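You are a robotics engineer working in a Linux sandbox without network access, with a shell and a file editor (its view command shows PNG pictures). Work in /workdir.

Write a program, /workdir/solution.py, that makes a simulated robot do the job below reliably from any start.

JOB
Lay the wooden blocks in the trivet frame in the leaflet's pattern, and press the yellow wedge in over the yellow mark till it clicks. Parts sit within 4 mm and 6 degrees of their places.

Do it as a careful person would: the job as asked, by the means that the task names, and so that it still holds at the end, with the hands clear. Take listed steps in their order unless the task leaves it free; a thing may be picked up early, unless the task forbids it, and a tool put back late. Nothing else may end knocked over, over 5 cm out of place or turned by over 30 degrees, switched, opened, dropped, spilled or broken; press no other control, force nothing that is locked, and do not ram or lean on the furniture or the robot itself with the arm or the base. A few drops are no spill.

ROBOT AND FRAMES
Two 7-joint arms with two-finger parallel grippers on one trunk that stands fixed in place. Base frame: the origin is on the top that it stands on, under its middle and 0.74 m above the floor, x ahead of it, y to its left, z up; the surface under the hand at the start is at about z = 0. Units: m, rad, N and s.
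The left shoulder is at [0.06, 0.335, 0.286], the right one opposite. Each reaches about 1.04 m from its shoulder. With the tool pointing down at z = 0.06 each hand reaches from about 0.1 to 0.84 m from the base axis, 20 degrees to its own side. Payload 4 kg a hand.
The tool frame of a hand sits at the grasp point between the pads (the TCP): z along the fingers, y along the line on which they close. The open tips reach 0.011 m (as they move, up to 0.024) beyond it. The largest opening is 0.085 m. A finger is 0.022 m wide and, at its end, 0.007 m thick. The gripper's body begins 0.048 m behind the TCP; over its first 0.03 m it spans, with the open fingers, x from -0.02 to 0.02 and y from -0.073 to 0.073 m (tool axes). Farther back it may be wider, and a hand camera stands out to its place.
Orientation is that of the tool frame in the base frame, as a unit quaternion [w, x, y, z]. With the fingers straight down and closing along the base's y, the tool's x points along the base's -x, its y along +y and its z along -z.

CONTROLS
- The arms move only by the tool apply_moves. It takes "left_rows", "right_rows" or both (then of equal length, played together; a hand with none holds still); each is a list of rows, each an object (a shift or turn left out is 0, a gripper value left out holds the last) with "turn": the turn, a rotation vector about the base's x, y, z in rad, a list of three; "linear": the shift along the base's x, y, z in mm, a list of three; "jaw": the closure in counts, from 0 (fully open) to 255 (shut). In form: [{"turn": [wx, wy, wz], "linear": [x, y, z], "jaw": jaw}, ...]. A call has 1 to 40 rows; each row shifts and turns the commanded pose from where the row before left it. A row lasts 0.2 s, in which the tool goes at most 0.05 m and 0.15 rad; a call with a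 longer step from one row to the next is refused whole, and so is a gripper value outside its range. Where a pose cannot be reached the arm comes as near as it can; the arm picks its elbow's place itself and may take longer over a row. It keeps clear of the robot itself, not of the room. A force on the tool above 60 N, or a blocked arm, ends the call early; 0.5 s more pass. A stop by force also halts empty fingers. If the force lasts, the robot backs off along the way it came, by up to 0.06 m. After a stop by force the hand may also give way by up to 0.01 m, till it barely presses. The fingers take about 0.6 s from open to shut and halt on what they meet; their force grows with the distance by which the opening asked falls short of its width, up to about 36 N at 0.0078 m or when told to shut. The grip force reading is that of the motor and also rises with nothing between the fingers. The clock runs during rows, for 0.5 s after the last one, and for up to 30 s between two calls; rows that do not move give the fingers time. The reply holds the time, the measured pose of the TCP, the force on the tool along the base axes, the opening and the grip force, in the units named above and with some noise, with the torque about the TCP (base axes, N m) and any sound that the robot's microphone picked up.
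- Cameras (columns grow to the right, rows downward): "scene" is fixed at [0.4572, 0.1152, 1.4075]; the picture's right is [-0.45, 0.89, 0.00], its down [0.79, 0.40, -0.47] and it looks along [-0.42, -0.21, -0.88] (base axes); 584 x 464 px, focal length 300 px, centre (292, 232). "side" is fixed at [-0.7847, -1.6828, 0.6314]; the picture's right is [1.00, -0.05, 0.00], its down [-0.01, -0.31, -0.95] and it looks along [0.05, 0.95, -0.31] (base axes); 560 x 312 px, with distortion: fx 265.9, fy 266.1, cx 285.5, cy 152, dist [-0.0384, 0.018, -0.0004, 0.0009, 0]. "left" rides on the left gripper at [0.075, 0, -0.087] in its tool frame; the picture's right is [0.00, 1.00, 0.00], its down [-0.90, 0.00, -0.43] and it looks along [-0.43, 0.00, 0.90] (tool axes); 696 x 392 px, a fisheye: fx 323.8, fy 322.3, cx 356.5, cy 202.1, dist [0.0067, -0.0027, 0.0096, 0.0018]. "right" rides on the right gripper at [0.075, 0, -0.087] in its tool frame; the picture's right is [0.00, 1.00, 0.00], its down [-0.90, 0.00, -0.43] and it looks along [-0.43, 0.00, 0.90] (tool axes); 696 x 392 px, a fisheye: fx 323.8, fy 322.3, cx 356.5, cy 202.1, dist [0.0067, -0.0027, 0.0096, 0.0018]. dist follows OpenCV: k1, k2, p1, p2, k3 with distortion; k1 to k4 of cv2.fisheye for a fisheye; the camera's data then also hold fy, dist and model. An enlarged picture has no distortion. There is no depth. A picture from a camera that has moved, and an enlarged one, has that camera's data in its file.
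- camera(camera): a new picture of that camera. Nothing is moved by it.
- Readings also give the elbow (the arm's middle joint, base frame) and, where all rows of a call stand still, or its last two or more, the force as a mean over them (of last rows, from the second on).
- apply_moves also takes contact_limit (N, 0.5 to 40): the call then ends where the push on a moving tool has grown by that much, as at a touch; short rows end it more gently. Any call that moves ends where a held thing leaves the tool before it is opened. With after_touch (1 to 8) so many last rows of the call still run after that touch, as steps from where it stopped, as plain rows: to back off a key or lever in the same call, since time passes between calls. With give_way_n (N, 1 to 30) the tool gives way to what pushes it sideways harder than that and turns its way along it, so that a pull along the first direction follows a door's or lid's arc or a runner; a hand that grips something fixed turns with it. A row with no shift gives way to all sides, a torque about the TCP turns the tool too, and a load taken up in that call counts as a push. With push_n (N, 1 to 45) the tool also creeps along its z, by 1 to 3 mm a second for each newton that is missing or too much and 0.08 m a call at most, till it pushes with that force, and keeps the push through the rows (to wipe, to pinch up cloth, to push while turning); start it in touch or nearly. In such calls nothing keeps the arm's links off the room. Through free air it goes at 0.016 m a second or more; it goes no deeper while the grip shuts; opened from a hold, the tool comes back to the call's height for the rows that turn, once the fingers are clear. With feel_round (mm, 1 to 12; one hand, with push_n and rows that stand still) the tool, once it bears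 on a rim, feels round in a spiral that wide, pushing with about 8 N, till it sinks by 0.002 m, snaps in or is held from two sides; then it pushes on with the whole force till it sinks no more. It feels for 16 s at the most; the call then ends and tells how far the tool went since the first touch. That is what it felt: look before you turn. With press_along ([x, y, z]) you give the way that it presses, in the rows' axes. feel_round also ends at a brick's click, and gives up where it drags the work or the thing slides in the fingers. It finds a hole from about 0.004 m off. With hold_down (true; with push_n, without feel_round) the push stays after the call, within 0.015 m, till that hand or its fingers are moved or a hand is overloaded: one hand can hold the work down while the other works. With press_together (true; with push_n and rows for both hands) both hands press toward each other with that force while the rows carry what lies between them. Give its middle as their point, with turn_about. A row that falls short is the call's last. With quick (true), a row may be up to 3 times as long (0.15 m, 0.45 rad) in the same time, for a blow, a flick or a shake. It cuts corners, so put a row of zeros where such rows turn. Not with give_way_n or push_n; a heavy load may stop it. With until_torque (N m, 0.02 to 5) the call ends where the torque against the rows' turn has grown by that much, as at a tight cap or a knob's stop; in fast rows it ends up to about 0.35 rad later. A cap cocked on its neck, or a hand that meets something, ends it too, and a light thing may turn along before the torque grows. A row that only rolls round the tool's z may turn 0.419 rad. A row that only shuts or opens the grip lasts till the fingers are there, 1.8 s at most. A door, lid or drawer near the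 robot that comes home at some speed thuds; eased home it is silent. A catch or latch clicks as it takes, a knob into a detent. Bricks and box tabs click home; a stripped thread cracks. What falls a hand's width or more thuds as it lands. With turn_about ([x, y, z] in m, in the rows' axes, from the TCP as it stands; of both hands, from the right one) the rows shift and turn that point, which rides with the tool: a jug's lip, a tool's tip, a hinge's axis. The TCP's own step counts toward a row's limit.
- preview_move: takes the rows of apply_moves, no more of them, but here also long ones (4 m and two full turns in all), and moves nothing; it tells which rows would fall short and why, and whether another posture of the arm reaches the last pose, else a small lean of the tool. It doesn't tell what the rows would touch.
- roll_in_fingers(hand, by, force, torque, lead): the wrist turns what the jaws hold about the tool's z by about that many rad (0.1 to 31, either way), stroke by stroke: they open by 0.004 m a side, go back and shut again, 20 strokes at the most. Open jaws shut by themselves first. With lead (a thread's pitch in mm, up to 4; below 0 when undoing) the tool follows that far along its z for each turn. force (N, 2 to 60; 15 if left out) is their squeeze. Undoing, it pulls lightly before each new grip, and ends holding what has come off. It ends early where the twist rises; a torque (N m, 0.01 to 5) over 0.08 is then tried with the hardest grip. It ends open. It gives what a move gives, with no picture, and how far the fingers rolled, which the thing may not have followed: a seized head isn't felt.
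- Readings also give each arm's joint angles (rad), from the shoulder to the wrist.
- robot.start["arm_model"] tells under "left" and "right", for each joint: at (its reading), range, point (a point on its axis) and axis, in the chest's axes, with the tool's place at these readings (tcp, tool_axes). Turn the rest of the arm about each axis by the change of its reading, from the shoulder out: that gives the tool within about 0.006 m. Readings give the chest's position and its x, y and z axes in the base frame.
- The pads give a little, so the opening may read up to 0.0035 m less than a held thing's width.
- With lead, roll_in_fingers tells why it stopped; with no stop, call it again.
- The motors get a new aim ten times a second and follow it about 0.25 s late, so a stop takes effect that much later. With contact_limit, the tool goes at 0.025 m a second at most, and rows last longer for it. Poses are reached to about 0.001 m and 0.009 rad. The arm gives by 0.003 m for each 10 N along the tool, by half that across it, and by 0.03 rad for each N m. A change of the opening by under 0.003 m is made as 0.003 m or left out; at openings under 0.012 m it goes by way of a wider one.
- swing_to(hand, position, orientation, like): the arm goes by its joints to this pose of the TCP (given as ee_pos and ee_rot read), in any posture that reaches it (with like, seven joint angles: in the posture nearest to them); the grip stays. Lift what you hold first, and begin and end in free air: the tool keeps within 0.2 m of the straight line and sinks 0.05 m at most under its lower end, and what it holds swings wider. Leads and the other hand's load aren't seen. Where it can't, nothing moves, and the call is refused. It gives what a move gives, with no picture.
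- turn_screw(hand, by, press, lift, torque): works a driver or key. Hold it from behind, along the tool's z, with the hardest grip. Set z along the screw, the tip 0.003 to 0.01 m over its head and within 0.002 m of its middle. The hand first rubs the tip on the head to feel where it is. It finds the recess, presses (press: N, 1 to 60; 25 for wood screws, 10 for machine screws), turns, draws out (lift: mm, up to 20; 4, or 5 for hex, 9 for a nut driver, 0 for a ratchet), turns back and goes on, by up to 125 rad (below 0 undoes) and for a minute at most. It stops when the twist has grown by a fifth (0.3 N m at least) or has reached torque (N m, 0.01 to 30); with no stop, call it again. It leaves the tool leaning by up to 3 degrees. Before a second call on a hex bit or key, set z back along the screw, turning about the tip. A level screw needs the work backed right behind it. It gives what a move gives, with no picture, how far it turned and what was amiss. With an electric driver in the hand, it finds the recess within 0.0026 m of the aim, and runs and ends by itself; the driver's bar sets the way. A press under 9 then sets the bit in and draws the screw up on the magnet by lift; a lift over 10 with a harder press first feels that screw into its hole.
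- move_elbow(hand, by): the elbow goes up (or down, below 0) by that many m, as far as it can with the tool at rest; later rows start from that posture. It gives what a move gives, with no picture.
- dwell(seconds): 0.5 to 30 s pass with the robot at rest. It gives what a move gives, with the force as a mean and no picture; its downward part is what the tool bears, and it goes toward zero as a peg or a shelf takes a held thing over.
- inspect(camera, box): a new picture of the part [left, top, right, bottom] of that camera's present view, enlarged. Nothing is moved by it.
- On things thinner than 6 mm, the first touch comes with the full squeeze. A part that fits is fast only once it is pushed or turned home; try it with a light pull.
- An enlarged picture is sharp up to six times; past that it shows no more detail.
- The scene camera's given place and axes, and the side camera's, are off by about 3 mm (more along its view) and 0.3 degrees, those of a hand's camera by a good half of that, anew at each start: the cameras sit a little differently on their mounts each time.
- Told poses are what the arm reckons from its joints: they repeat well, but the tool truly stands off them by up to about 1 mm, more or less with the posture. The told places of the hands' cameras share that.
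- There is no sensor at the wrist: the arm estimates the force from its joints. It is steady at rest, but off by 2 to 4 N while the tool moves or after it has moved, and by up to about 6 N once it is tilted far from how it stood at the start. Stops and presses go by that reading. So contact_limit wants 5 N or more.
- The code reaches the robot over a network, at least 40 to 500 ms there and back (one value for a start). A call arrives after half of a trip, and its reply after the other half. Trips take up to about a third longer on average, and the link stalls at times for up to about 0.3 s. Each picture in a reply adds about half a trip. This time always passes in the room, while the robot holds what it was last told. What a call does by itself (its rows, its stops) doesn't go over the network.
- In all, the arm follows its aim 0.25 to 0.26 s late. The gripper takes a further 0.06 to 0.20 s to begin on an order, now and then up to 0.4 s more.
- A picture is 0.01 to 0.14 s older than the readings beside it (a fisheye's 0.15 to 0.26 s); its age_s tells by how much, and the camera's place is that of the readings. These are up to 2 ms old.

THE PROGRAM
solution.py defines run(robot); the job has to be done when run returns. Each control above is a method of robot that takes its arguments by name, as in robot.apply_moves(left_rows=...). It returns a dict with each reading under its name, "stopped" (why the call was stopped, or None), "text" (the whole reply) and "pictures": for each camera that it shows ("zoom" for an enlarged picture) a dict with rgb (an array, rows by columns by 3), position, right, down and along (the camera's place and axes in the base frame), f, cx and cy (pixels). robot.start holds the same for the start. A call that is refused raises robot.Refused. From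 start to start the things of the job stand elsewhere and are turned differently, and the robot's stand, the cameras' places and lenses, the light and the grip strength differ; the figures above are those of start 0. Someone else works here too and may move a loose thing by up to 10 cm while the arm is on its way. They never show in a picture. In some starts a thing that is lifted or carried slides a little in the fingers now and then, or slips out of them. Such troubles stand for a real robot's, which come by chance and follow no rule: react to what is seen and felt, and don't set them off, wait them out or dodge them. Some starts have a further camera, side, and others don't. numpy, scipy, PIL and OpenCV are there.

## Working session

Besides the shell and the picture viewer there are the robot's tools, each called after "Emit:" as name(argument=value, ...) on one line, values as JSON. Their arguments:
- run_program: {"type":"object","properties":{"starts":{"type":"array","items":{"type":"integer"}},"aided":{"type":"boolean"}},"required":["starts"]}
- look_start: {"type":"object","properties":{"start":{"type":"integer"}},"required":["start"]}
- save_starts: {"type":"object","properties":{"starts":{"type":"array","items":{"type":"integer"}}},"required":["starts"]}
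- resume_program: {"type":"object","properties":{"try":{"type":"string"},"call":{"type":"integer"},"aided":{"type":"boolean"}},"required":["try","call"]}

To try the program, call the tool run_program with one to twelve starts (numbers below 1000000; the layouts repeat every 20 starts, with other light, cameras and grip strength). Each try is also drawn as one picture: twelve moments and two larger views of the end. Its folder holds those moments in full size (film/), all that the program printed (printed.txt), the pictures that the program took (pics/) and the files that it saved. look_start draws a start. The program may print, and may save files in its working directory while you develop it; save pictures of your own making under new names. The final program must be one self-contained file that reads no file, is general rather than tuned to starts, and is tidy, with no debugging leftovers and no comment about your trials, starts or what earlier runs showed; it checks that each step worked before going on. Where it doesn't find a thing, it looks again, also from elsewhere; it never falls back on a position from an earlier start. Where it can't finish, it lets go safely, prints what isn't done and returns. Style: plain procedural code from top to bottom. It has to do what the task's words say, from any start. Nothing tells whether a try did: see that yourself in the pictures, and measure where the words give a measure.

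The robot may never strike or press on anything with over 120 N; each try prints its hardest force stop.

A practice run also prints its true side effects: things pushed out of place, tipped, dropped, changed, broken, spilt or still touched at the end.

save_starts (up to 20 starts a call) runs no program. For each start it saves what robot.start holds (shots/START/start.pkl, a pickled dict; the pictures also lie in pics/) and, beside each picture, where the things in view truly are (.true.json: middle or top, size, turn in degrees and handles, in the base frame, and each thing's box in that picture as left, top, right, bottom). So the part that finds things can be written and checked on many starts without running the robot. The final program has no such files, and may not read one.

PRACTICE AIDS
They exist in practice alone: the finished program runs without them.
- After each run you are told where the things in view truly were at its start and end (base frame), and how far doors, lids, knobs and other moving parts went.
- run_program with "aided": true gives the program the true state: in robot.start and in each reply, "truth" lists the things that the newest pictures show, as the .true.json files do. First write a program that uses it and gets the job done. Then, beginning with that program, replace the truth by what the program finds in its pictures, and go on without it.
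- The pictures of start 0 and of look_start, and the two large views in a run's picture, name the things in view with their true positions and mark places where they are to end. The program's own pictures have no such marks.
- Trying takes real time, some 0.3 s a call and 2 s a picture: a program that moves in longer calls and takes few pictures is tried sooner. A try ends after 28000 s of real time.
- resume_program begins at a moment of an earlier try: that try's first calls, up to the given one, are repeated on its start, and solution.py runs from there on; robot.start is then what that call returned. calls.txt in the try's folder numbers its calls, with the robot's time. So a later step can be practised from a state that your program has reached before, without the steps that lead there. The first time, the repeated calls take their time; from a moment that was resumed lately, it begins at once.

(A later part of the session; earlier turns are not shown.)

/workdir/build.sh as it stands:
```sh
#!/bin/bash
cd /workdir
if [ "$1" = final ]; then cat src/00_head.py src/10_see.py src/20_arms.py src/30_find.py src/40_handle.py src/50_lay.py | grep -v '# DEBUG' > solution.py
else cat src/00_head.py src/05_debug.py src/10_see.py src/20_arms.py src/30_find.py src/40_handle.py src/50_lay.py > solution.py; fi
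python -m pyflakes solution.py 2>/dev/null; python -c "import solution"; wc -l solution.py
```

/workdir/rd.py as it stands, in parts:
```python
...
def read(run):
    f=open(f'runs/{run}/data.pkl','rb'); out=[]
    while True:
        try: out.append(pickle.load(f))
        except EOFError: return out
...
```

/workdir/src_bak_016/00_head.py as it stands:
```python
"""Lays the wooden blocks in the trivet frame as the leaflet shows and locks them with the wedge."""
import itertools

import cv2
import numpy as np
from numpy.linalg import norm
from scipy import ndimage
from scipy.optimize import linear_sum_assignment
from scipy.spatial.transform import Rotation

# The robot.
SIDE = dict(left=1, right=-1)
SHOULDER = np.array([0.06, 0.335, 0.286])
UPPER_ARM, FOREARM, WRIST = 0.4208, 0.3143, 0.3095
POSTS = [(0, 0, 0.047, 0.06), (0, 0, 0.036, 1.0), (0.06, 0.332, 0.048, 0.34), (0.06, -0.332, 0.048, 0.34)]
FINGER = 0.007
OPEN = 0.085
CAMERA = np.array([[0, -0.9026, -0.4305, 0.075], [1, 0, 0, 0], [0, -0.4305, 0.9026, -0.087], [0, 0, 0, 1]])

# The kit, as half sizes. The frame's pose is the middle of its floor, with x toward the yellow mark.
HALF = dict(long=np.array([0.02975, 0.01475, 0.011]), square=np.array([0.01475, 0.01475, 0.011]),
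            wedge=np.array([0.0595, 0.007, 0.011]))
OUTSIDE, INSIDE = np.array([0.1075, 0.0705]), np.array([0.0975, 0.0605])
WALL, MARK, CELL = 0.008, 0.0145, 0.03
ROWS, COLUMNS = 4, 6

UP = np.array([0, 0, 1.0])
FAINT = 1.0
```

```bash
cd /workdir/src; cat 50_lay.py
```

```text
# ---------------------------------------------------------------- laying

FLUSH = 0.003


def see_frame(job, view, boxes):
    """Measures the frame's pose anew from close by. Tells whether it is where it was thought to be."""
    T, quality = best_fit([view], "frame", [job["frame"]], [0.005, 0.005, 0.0005, 0.003, 0.003, 0.1],
                          boxes + laid_boxes(job, job["frame"]))
    debug("frame", quality, (T - job["frame"])[:3, 3] * 1000, np.degrees(turn_between(job["frame"], T)), T=T)  # DEBUG
    if quality > 0.5:
        job["frame"] = T
    return quality > 0.5


def set_in(job, hand, slot):
    """Sets the held part down in the frame, a block a finger's thickness short of its place. Tells whether it did."""
    held, is_wedge = job["held"][hand], slot["kind"] == "wedge"
    short, aside = (0, 0) if is_wedge else (SHORT, -0.007)
    ways = ways_in(job, hand, slot, held["T"])
    place = min(ways, key=lambda P: abs(joints(hand, job["frame"] @ P @ inv(held["T"]))[6] - job["now"][hand + "_joint angles"][6]))

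    def tool_at(y, z):
        return job["frame"] @ shifted(place, [short, y, z]) @ inv(held["T"])

    if not (travel(job, hand, tool_at(aside, HOVER)) and holds(job, hand)):
        return False
    view = look(job, hand)
    if not see_held(job, hand, view) or not see_frame(job, view, [(view["tool"] @ held["T"], HALF[held["kind"]] + 0.001)]):
        return False
    if is_wedge and turned_over([view], view["tool"] @ held["T"]) is not None:
        held["T"] = held["T"] @ OVER
        return False
    depth = (job["frame"] @ place)[2, 3] + HALF[held["kind"]][2] - lowest(carried(tool_at(0, 0), finger_boxes(held["width"])))
    low = depth - 0.0005 if is_wedge else max(0.001, depth - 0.006)
    if is_wedge:
        stops = [(0, low)]
    elif slot["row"] < ROWS - 1:
        stops = [(aside, low), (0.0005, low)]
    else:
        stops = [(aside, WALL + 0.005), (0.0015, WALL + 0.005), (0.0005, WALL + 0.004), (0.0005, low)]
    down = move(job, hand, [tool_at(aside, 0.028)], 0.015, still=1) and move(job, hand, [tool_at(*stop) for stop in stops], 0.004, still=1, contact_limit=7)
    left = (tool(job, hand) - tool_at(*stops[-1]))[:3, 3]
    debug("down", depth * 1000, down, left @ job["frame"][:3, :3] * 1000)  # DEBUG
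    if not holds(job, hand):
        return False
    if left[2] > (0.005 if is_wedge else 0.003) or norm(left) > 0.007:
        move(job, hand, [tool_at(aside, HOVER)], 0.015)
        return False
    let_go(job, hand, 0.006)
    return move(job, hand, [shifted(job["aim"][hand], (depth + 0.007) * UP)], 0.01)


def fingertips_at(job, hand, point, across):
    """The tool pose, turned least from the present one, with the shut tips at a point of the frame and shutting along a way."""
    poses = [job["frame"] @ downward(point + fingertip(0) * UP, heading(across) + s * np.pi / 2) for s in (1, -1)]
    return min(poses, key=lambda T: norm(turn_between(job["aim"][hand], T)) + 10 * (not in_reach(hand, T, 0.1)))


def push(job, hand, end, way, distance):
    """Slides a part with the side of the shut fingers, which begin that far before the point where they end."""
    T = fingertips_at(job, hand, end - FINGER * way - 0.005 * UP, way)
    way = job["frame"][:3, :3] @ way
    start = shifted(T, -(distance + 0.005) * way)
    if not in_reach(hand, start, 0.1) or room_gap(job, start, 0) < 0.008:
        return False
    if opening(job, hand) > 0.005:
        move(job, hand, [shifted(start, 0.018 * UP)], 0.02, 255, still=3)
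    else:
        travel(job, hand, shifted(start, 0.018 * UP))
    done = move(job, hand, [start, T], 0.004, still=1, contact_limit=8)
    debug("push", done, (tool(job, hand) - T)[:3, 3] @ job["frame"][:3, :3] * 1000, opening(job, hand))  # DEBUG
    clear = shifted(job["aim"][hand], -0.002 * way)
    return move(job, hand, [clear, shifted(clear, 0.015 * UP)], 0.008) and done


def locate(job, view, slot):
    """The pose, in the frame, of the block at a slot, told by the colour of its top. None if no block is there."""
    half, step = HALF[slot["kind"]], 0.0005
    grid = step * np.stack(np.meshgrid(np.arange(-100, 101), np.arange(-60, 61), 0, indexing="ij"), -1)[:, :, 0]
    colour = colour_at(job, [view], patch(job["frame"] @ shifted(slot["T"], [0.005, 0, 0]), half * [0.7, 0.8, 1]))
    sizes = [2 * np.round((half[1::-1] + band) / step - 0.5).astype(int) + 1 for band in (-0.002, 0, 0.002)]
    best, best_score = None, 0.2
    for angle in np.radians(np.arange(-12, 13)):
        T = slot["T"] @ pose(axes=yawed(angle))
        off = tones(view, at(job["frame"] @ T, grid + half * UP)) - job["grey"][view["name"]] - colour
        likeness = np.exp(-((off / (0.15 * norm(colour[:2]) + np.array([0.12, 0.15, 0.4]))) ** 2).sum(-1))
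        sums = [cv2.boxFilter(likeness, -1, size.tolist(), normalize=False) for size in sizes]
        inner, outer = np.diff(sums, axis=0) / np.diff(np.prod(sizes, 1))[:, None, None]
        score = (inner - outer) * (abs(grid - [0.005, 0, 0]) < [0.012, 0.009, 1]).all(-1)
        if score.max() > best_score:
            best, best_score = T @ pose(grid.reshape(-1, 3)[score.argmax()]), score.max()
    debug("slot", best_score, colour, *([] if best is None else [(best - slot["T"])[:2, 3] * 1000, np.degrees(heading(best[:3, 0]))]), T=None if best is None else job["frame"] @ best)  # DEBUG
    return best if unlike(colour)[slot["wood"]] < 5 else None


def see_slot(job, hand, slot):
    """The pose, in the frame, of the part at a slot as seen from above it; None if it is not there."""
    above = fingertips_at(job, hand, slot["T"][:3, 3] + [0, 0, 0.011 + HOVER], np.eye(3)[0])
    travel(job, hand, above)
    view = look(job, hand)
    if not see_frame(job, view, [(job["frame"] @ slot["T"], HALF[slot["kind"]] + 0.002)]):
        return None
    if slot["kind"] != "wedge":
        return locate(job, view, slot)
    T, quality = best_fit([view], "wedge", [job["frame"] @ shifted(slot["T"], z * UP) for z in (0, 0.003, 0.006)],
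                          [0.003, 0.003, 0.002, 0.05, 0.05, 0.05], laid_boxes(job, job["frame"]), REACHES[2:])
    T = inv(job["frame"]) @ T
    debug("slot", quality, (T - slot["T"])[:3, 3] * 1000, np.degrees(turn_between(slot["T"], T)), T=job["frame"] @ T)  # DEBUG
    return T if quality > 0.4 else None


def feel_top(job, hand, slot, off):
    """How much higher than a flat block's top the shut fingertips meet something, this far off a slot's middle."""
    top = fingertips_at(job, hand, slot["T"][:3, 3] + [*off[:2], HALF[slot["kind"]][2]], np.eye(3)[0])
    if not travel(job, hand, shifted(top, 0.03 * UP), 0):
        return -np.inf
    move(job, hand, [shifted(top, -0.008 * UP)], 0.003, still=1, contact_limit=6)
    height = (tool(job, hand) - top)[2, 3]
    debug("felt", height * 1000)  # DEBUG
    move(job, hand, [shifted(top, 0.03 * UP)], 0.01)
    return height


def bring_home(job, hand, slot, off):
    """Pushes a block that lies this far off its place home, and corrects it till it is seen there."""
    x, y, z = np.eye(3)
    half, middle = HALF[slot["kind"]], slot["T"][:3, 3]
    for attempt in range(5):
        if off[0] > 0.0018 or slot["row"] == ROWS - 1:
            beyond = 0.002 if attempt else 0.0005
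            push(job, hand, middle + half * (x + z) + off * y - beyond * x, -x, off[0] + beyond)
        else:
            push(job, hand, middle + half * (z - y) + off * x + 0.001 * y, y, max(-off[1], 0) + 0.003)
        T = see_slot(job, hand, slot)
        if T is None:
            return False
        off, turn = T[:3, 3] - middle, abs(heading(T[:3, 0]))
        along, across = abs(off[:2]) < 0.0018 + 0.0004 * attempt
        if along and turn < np.radians(2.5 + 0.5 * attempt):
            if across:
                return True
            if slot["row"] == ROWS - 1:  # Between the wall and the other rows, a block that lies flat is in line.
                return abs(feel_top(job, hand, slot, off)) < FLUSH
    return False


def clicked(job):
    return any(sound in job["now"]["text"] for sound in ("snap", "click"))


def press(job, hand, point):
    """Presses down on a point of the frame with the shut fingers, harder step by step. Tells whether it clicked."""
    top = fingertips_at(job, hand, point, np.eye(3)[0])
    if not travel(job, hand, shifted(top, 0.02 * UP)):
        return False
    idle = job["now"][hand + "_contact_force"][2]
    move(job, hand, [shifted(top, -0.002 * UP)], 0.003, contact_limit=8)
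    for _ in range(9):
        debug("press", (tool(job, hand) - top)[2, 3] * 1000, job["now"][hand + "_contact_force"], clicked(job))  # DEBUG
        if clicked(job) or job["now"][hand + "_contact_force"][2] - idle > 38 or (top - tool(job, hand))[2, 3] > 0.008:
            break
        move(job, hand, [shifted(job["aim"][hand], -0.003 * UP)], 0.001, still=2)
    done = clicked(job)
    move(job, hand, [shifted(top, 0.02 * UP)], 0.004)
    return done


def press_wedge(job, hand, slot):
    """Presses the wedge in till it clicks. An end that rests on the frame's wall is nudged off it first."""
    x, y, z = np.eye(3)
    top = slot["T"][:3, 3] + HALF["wedge"][2] * z
    set_jaw(job, hand, 0)
    for attempt in range(5):
        T = see_slot(job, hand, slot)
        if T is None:
            return False
        slope = T[2, 0] / T[1, 0]
        if abs(slope) > 0.025 and attempt < 3:
            ends = [np.sign(slope)]
        elif press(job, hand, top + 0.002 * x):
            return True
        else:
            ends = [1, -1]
        for s in ends:
            push(job, hand, top + 0.006 * x + s * (HALF["wedge"][0] - 0.0015) * y + 0.005 * z, -s * y, 0.006 * (1 + attempt))
    return False


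def adopt(job, slot, part):
    """Brings home a part that was found at its slot, if it feels flat there. Tells whether that went well."""
    hand = min(SIDE, key=lambda hand: abs(joints(hand, downward(part["T"][:3, 3], 0))[3] - 1.8))
    use(job, hand)
    job["parts"] = [each for each in job["parts"] if each is not part]
    if slot["kind"] == "wedge":
        slot["filled"] = press_wedge(job, hand, slot)
        return slot["filled"]
    off = (inv(job["frame"]) @ part["T"] - slot["T"])[:3, 3] * [1, 1, 0]
    height = feel_top(job, hand, slot, off)
    if height < -FLUSH - 0.001:
        job["phantoms"] += [part["T"]] * 3
        return False
    if height > FLUSH:
        on_its_side = shifted(slot["T"], off + height / 2 * UP) @ pose(axes=rot([np.pi / 2, 0, 0]))
        job["parts"].append(dict(part, T=job["frame"] @ on_its_side))
        return True
    slot["filled"] = bring_home(job, hand, slot, off)
    return slot["filled"]


def in_the_way(job):
    """The parts that lie in the frame or stick up close to it."""
    zones = [span((-x, x), (-y, y), (z, 0.1)) for (x, y), z in ((INSIDE, 0), (OUTSIDE + 0.012, 0.019))]
    return [part for part in job["parts"] if gap([part_box(part)], carried(job["frame"], zones)) < 0]


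def fetch(job, slot):
    """Takes up a part for this slot, but first any that is in the way. Returns the hand that holds it, or None."""
    wanted = in_the_way(job) or [part for part in job["parts"] if slot_for(job, part) is slot]
    if wanted and (best_grip(job, wanted) or all(look_closer(job, part) and not lies_near(job, part) for part in wanted)):
        return pick(job, wanted)
    return None


def lay(job, hand, slot):
    """Takes what a hand holds one step on: into its slot, to the other hand or aside. Tells whether that went well."""
    if slot_for(job, job["held"][hand]) is not slot:
        return put_aside(job, hand)
    if slot["kind"] == "wedge" and job["held"][hand]["T"][2, 2] > -0.5:
        return hand_over(job, hand)
    if not ways_in(job, hand, slot, job["held"][hand]["T"]):
        return put_aside(job, hand)
    if set_in(job, hand, slot):
        slot["filled"] = (press_wedge(job, hand, slot) if slot["kind"] == "wedge"
                          else bring_home(job, hand, slot, np.array([SHORT, 0, 0])))
    return slot["filled"]


def fill(job, slot):
    """Gets the right part into a slot. After any mishap it frees its hands and looks over the table again."""
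    for _ in range(14):
        debug_save(job)  # DEBUG
        there = [part for part in job["parts"] if lies_near(job, part)]
        if slot["kind"] == "wedge" and not job["parts"] and not any(job["held"].values()):
            there = [dict(T=job["frame"] @ slot["T"])]
        if there:
            went_well = adopt(job, slot, there[0])
        else:
            hand = next((hand for hand in SIDE if holds(job, hand)), None) or fetch(job, slot)
            went_well = lay(job, hand, slot) if hand else any(lies_near(job, part) for part in job["parts"])
        if slot["filled"]:
            return
        if not went_well:
            debug("FAILED step")  # DEBUG
            for hand in SIDE:
                set_down(job, hand)
            survey(job)
    raise RuntimeError(f"the {slot['wood']} {slot['kind']} could not be put in its place")


def begin(job):
    if debug_resume(job): return  # DEBUG
    get_ready(job)
    survey(job)


def run(robot):
    job = dict(robot=robot, now=robot.start, lens=robot.start["pictures"], aim={}, busy=None, held=dict.fromkeys(SIDE),
               offset={hand: np.zeros(3) for hand in SIDE}, grey={}, slots=[], parts=[], frame=None, level=[], leaflet=[],
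               failures=[], phantoms=[], colours=[], wall=[])
    debug_start(job)  # DEBUG
    try:
        begin(job)
        for slot in job["slots"]:
            if not slot["filled"]:
                fill(job, slot)
    except (RuntimeError, robot.Refused) as trouble:
        left = [f"{slot['wood']} {slot['kind']}" for slot in job["slots"] if not slot["filled"]]
        print(f"Not finished: {trouble}. Still to be laid: {', '.join(left) or 'everything'}.")
        job["aim"] = {hand: tool(job, hand) for hand in SIDE}
    for hand in SIDE:
        set_down(job, hand)
        park(job, hand)
    debug_end(job)  # DEBUG
```

```bash
cd /workdir; cp -r src src_bak_024; cat > lint.py <<'EOF'
import ast, sys, re
src = open("solution.py").read(); tree = ast.parse(src)
L = src.split("\n")
lim = int(sys.argv[1]) if len(sys.argv) > 1 else 120
print("lines", len(L), "over", lim, sum(len(l) > lim for l in L), "longest", max(map(len, L)))
loads = {n.id for n in ast.walk(tree) if isinstance(n, ast.Name) and isinstance(n.ctx, ast.Load)}
for n in tree.body:
    if isinstance(n, ast.FunctionDef):
        if n.name not in loads and n.name != "run": print("unused function", n.name)
        st = {x.id for x in ast.walk(n) if isinstance(x, ast.Name) and isinstance(x.ctx, ast.Store)} | {a.arg for f in ast.walk(n) if isinstance(f, (ast.FunctionDef, ast.Lambda)) for a in f.args.args}
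        ld = {x.id for x in ast.walk(n) if isinstance(x, ast.Name) and isinstance(x.ctx, ast.Load)}
        if st - ld - {"_"}: print("unused in", n.name, st - ld - {"_"})
        if not ast.get_docstring(n) and n.end_lineno - n.lineno > 3: print("no docstring", n.name, n.end_lineno - n.lineno)
    elif isinstance(n, ast.Assign):
        for x in ast.walk(n):
            if isinstance(x, ast.Name) and isinstance(x.ctx, ast.Store) and x.id not in loads: print("unused const", x.id)
    elif isinstance(n, (ast.Import, ast.ImportFrom)):
        for a in n.names:
            if (a.asname or a.name) not in loads: print("unused import", a.name)
import builtins
defined = {x.id for x in ast.walk(tree) if isinstance(x, ast.Name) and isinstance(x.ctx, ast.Store)} | {f.name for f in ast.walk(tree) if isinstance(f, ast.FunctionDef)} | {a.arg for a in ast.walk(tree) if isinstance(a, ast.arg)} | {(a.asname or a.name) for n in tree.body if isinstance(n, (ast.Import, ast.ImportFrom)) for a in n.names} | {h.name for h in ast.walk(tree) if isinstance(h, ast.ExceptHandler)}
print("undefined", loads - defined - set(dir(builtins)))
EOF
./build.sh final; python lint.py; awk 'length>120{print FILENAME": "FNR": "length}' src/00_head.py src/[1-5]0_*.py | wc -l; cat ed.py
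```

```text
1500 solution.py
lines 1501 over 120 36 longest 156
no docstring finger_boxes 5
no docstring project 9
no docstring frame_edges 4
no docstring let_go 4
unused in hand_over {'x'}
unused in set_in {'down'}
no docstring run 15
undefined set()
44
def sub(f,a,b,n=1):
    s=open('/workdir/src/'+f).read(); assert s.count(a)>=1,(f,a); open('/workdir/src/'+f,'w').write(s.replace(a,b,n))
def func(f,name,new):
    import re
    s=open('/workdir/src/'+f).read(); m=re.search(r'^def %s\(.*?(?=^\n\n(def |# ---|[A-Z_]+ =)|\Z)'%name,s,re.S|re.M); assert m,name
    open('/workdir/src/'+f,'w').write(s[:m.start()]+new.strip('\n')+'\n'+s[m.end():])
```

```bash
cd /workdir; awk 'length>120 && !/# DEBUG/{print FILENAME":"FNR": "$0}' src/00_head.py src/[1-5]0_*.py
```

```text
src/10_see.py:64:     apart = abs(axes @ (A - B)[:, :3, 3:]) - abs(axes @ A[:, :3, :3]) @ a[..., None] - abs(axes @ B[:, :3, :3]) @ b[..., None]
src/10_see.py:83:     return [span((-0.057, 0.04), (-0.016, 0.016), (-0.125, -0.075)), span((-0.038, 0.038), (-0.04, 0.04), (-0.35, -0.075)),
src/10_see.py:208:                 rows.append(np.column_stack([pull @ A, np.cross(points - T[:3, 3], pull) @ A, offset, strength, scale, rim]))
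src/20_arms.py:69:     posts = min((norm(np.maximum(abs(at(inv(B), POSTS[:, :3])) - half, 0), axis=1) - POSTS[:, 3]).min() for B, half in boxes)
src/20_arms.py:127:     count = int(max(norm(goal[:3, 3] - start[:3, 3]) / 0.03, np.hypot(turn, norm(lean1 - lean0)) / 0.13, norm(arch) / 0.01)) + 1
src/30_find.py:8: TAPER = np.array([[-0.004, -0.011], [0.004, -0.011], [0.007, -0.004], [0.007, 0.011], [-0.007, 0.011], [-0.007, -0.004]])
src/30_find.py:29: SHAPE = dict(long=outline(box_edges(HALF["long"]), 0.003, 0.001), square=outline(box_edges(HALF["square"]), 0.003, 0.001),
src/30_find.py:58:     strip = np.stack(np.meshgrid(np.arange(0.2, 0.45, 0.01), np.arange(0.48, 0.85, 0.004), 0, indexing="ij"), -1)[:, :, 0]
src/30_find.py:96:         steps = [cv2.transform((np.roll(strip, s * (far - 3), axis) - np.roll(strip, s * (far + 3), axis)) ** 2, add_up) ** 0.5
src/30_find.py:99:         score = 1 / sum(1 / (step + 0.01) for step in steps) / np.sqrt(abs(cv2.transform(square - mean ** 2, add_up)) + 0.01)
src/30_find.py:121:     return max((fit(views, SHAPE[kind], T, reaches, sigma, boxes, **options) for T in guesses), key=lambda result: result[1])
src/30_find.py:169:         return colour_at(job, views, patch(T @ pose([PRINT_SCALE * x, PRINT_SCALE * y, 0]), PRINT_SCALE * np.r_[half, 0]))
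src/30_find.py:175:     spread = max(norm(cells[woods == wood] - np.median(cells[woods == wood], 0), axis=1).max() for wood in set(woods.flat))
src/30_find.py:235:     guesses = [bar @ pose(axes=yawed(side * np.pi / 2)) @ pose([MARK / 2 - INSIDE[0], 0, 0]) for bar in bars for side in (1, -1)]
src/30_find.py:239:         T, _ = fit(near, SHAPE["frame"], guess, [0.01, 0.008], [0.02, 0.02, 0.001, 1e-4, 1e-4, 0.3], laid_boxes(job, guess))
src/30_find.py:262:     guesses += [(kind, T) for kind, count in zip(("long", "square"), counts[1:]) for T in guesses_on_table(contrast, kind, count)]
src/30_find.py:272:     """Whether what seems to be a part's top over the frame is of mixed woods, or has laid blocks of its wood behind it."""
src/30_find.py:301:         doubt = sum(norm((T - place)[:2, 3]) < 0.015 for place in job["phantoms"]) + 2 * looks_laid(job, near[0], kind, T)
src/30_find.py:325:     try_guesses(job, views, [(part["kind"], part["T"]) for part in job["parts"] if part["quality"] > 0.72], seen, daylight, 0.06)
src/40_handle.py:45:             awkward = abs(lean) + 4 * abs(along) + 10 * abs(skew) + (part["kind"] != "wedge" and not top[2]) + (depth < 0.006)
src/40_handle.py:76:         if T[2, 2] < -0.98 and abs(T[0, 1]) > 0.98 and all(in_reach(hand, P) and room_gap(job, P, w) > 0.014 for P, w in stops):
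src/40_handle.py:82:     return next(slot for slot in job["slots"] if not slot["filled"] and (slot["kind"], slot["wood"]) == (part["kind"], part["wood"]))
src/40_handle.py:109:                  + 2 * max(0.8 - part["quality"], 0) + 250 * max(-SIDE[hand] * place[1], 0) ** 3 + 0.4 * (hand != job["busy"]))
src/40_handle.py:138:     if abs(np.array(job["now"][hand + "_joint angles"]) - joints(hand, job["aim"][hand]))[2] > 0.6 and not job["held"][hand]:
src/40_handle.py:254:     if not travel(job, hand, backed(T, HOVER), grip["wide"]) or not close_on(job, hand, part, T, grip["width"], grip["wide"]):
src/40_handle.py:310:             if gap([part_box(part)], things) > 0.025 and room_at(job, hand, put, put["T"] @ inv(held["T"]), held["width"]):
src/40_handle.py:361:     for place, s in itertools.product(([0.38, 0, 0.085], [0.38, 0.08, 0.085], [0.38, -0.08, 0.085], [0.32, 0, 0.1]), (1, -1)):
src/40_handle.py:377:     if quality < 0.5 or not (move(job, taker, [backed(T, HOVER / 2)], 0.015) and close_on(job, taker, part, T, width, width + 0.02)):
src/50_lay.py:21:     place = min(ways, key=lambda P: abs(joints(hand, job["frame"] @ P @ inv(held["T"]))[6] - job["now"][hand + "_joint angles"][6]))
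src/50_lay.py:29:     if not see_held(job, hand, view) or not see_frame(job, view, [(view["tool"] @ held["T"], HALF[held["kind"]] + 0.001)]):
src/50_lay.py:34:     depth = (job["frame"] @ place)[2, 3] + HALF[held["kind"]][2] - lowest(carried(tool_at(0, 0), finger_boxes(held["width"])))
src/50_lay.py:42:     down = move(job, hand, [tool_at(aside, 0.028)], 0.015, still=1) and move(job, hand, [tool_at(*stop) for stop in stops], 0.004, still=1, contact_limit=7)
src/50_lay.py:55:     """The tool pose, turned least from the present one, with the shut tips at a point of the frame and shutting along a way."""
src/50_lay.py:186:             push(job, hand, top + 0.006 * x + s * (HALF["wedge"][0] - 0.0015) * y + 0.005 * z, -s * y, 0.006 * (1 + attempt))
src/50_lay.py:220:     if wanted and (best_grip(job, wanted) or all(look_closer(job, part) and not lies_near(job, part) for part in wanted)):
src/50_lay.py:269:                offset={hand: np.zeros(3) for hand in SIDE}, grey={}, slots=[], parts=[], frame=None, level=[], leaflet=[],
```

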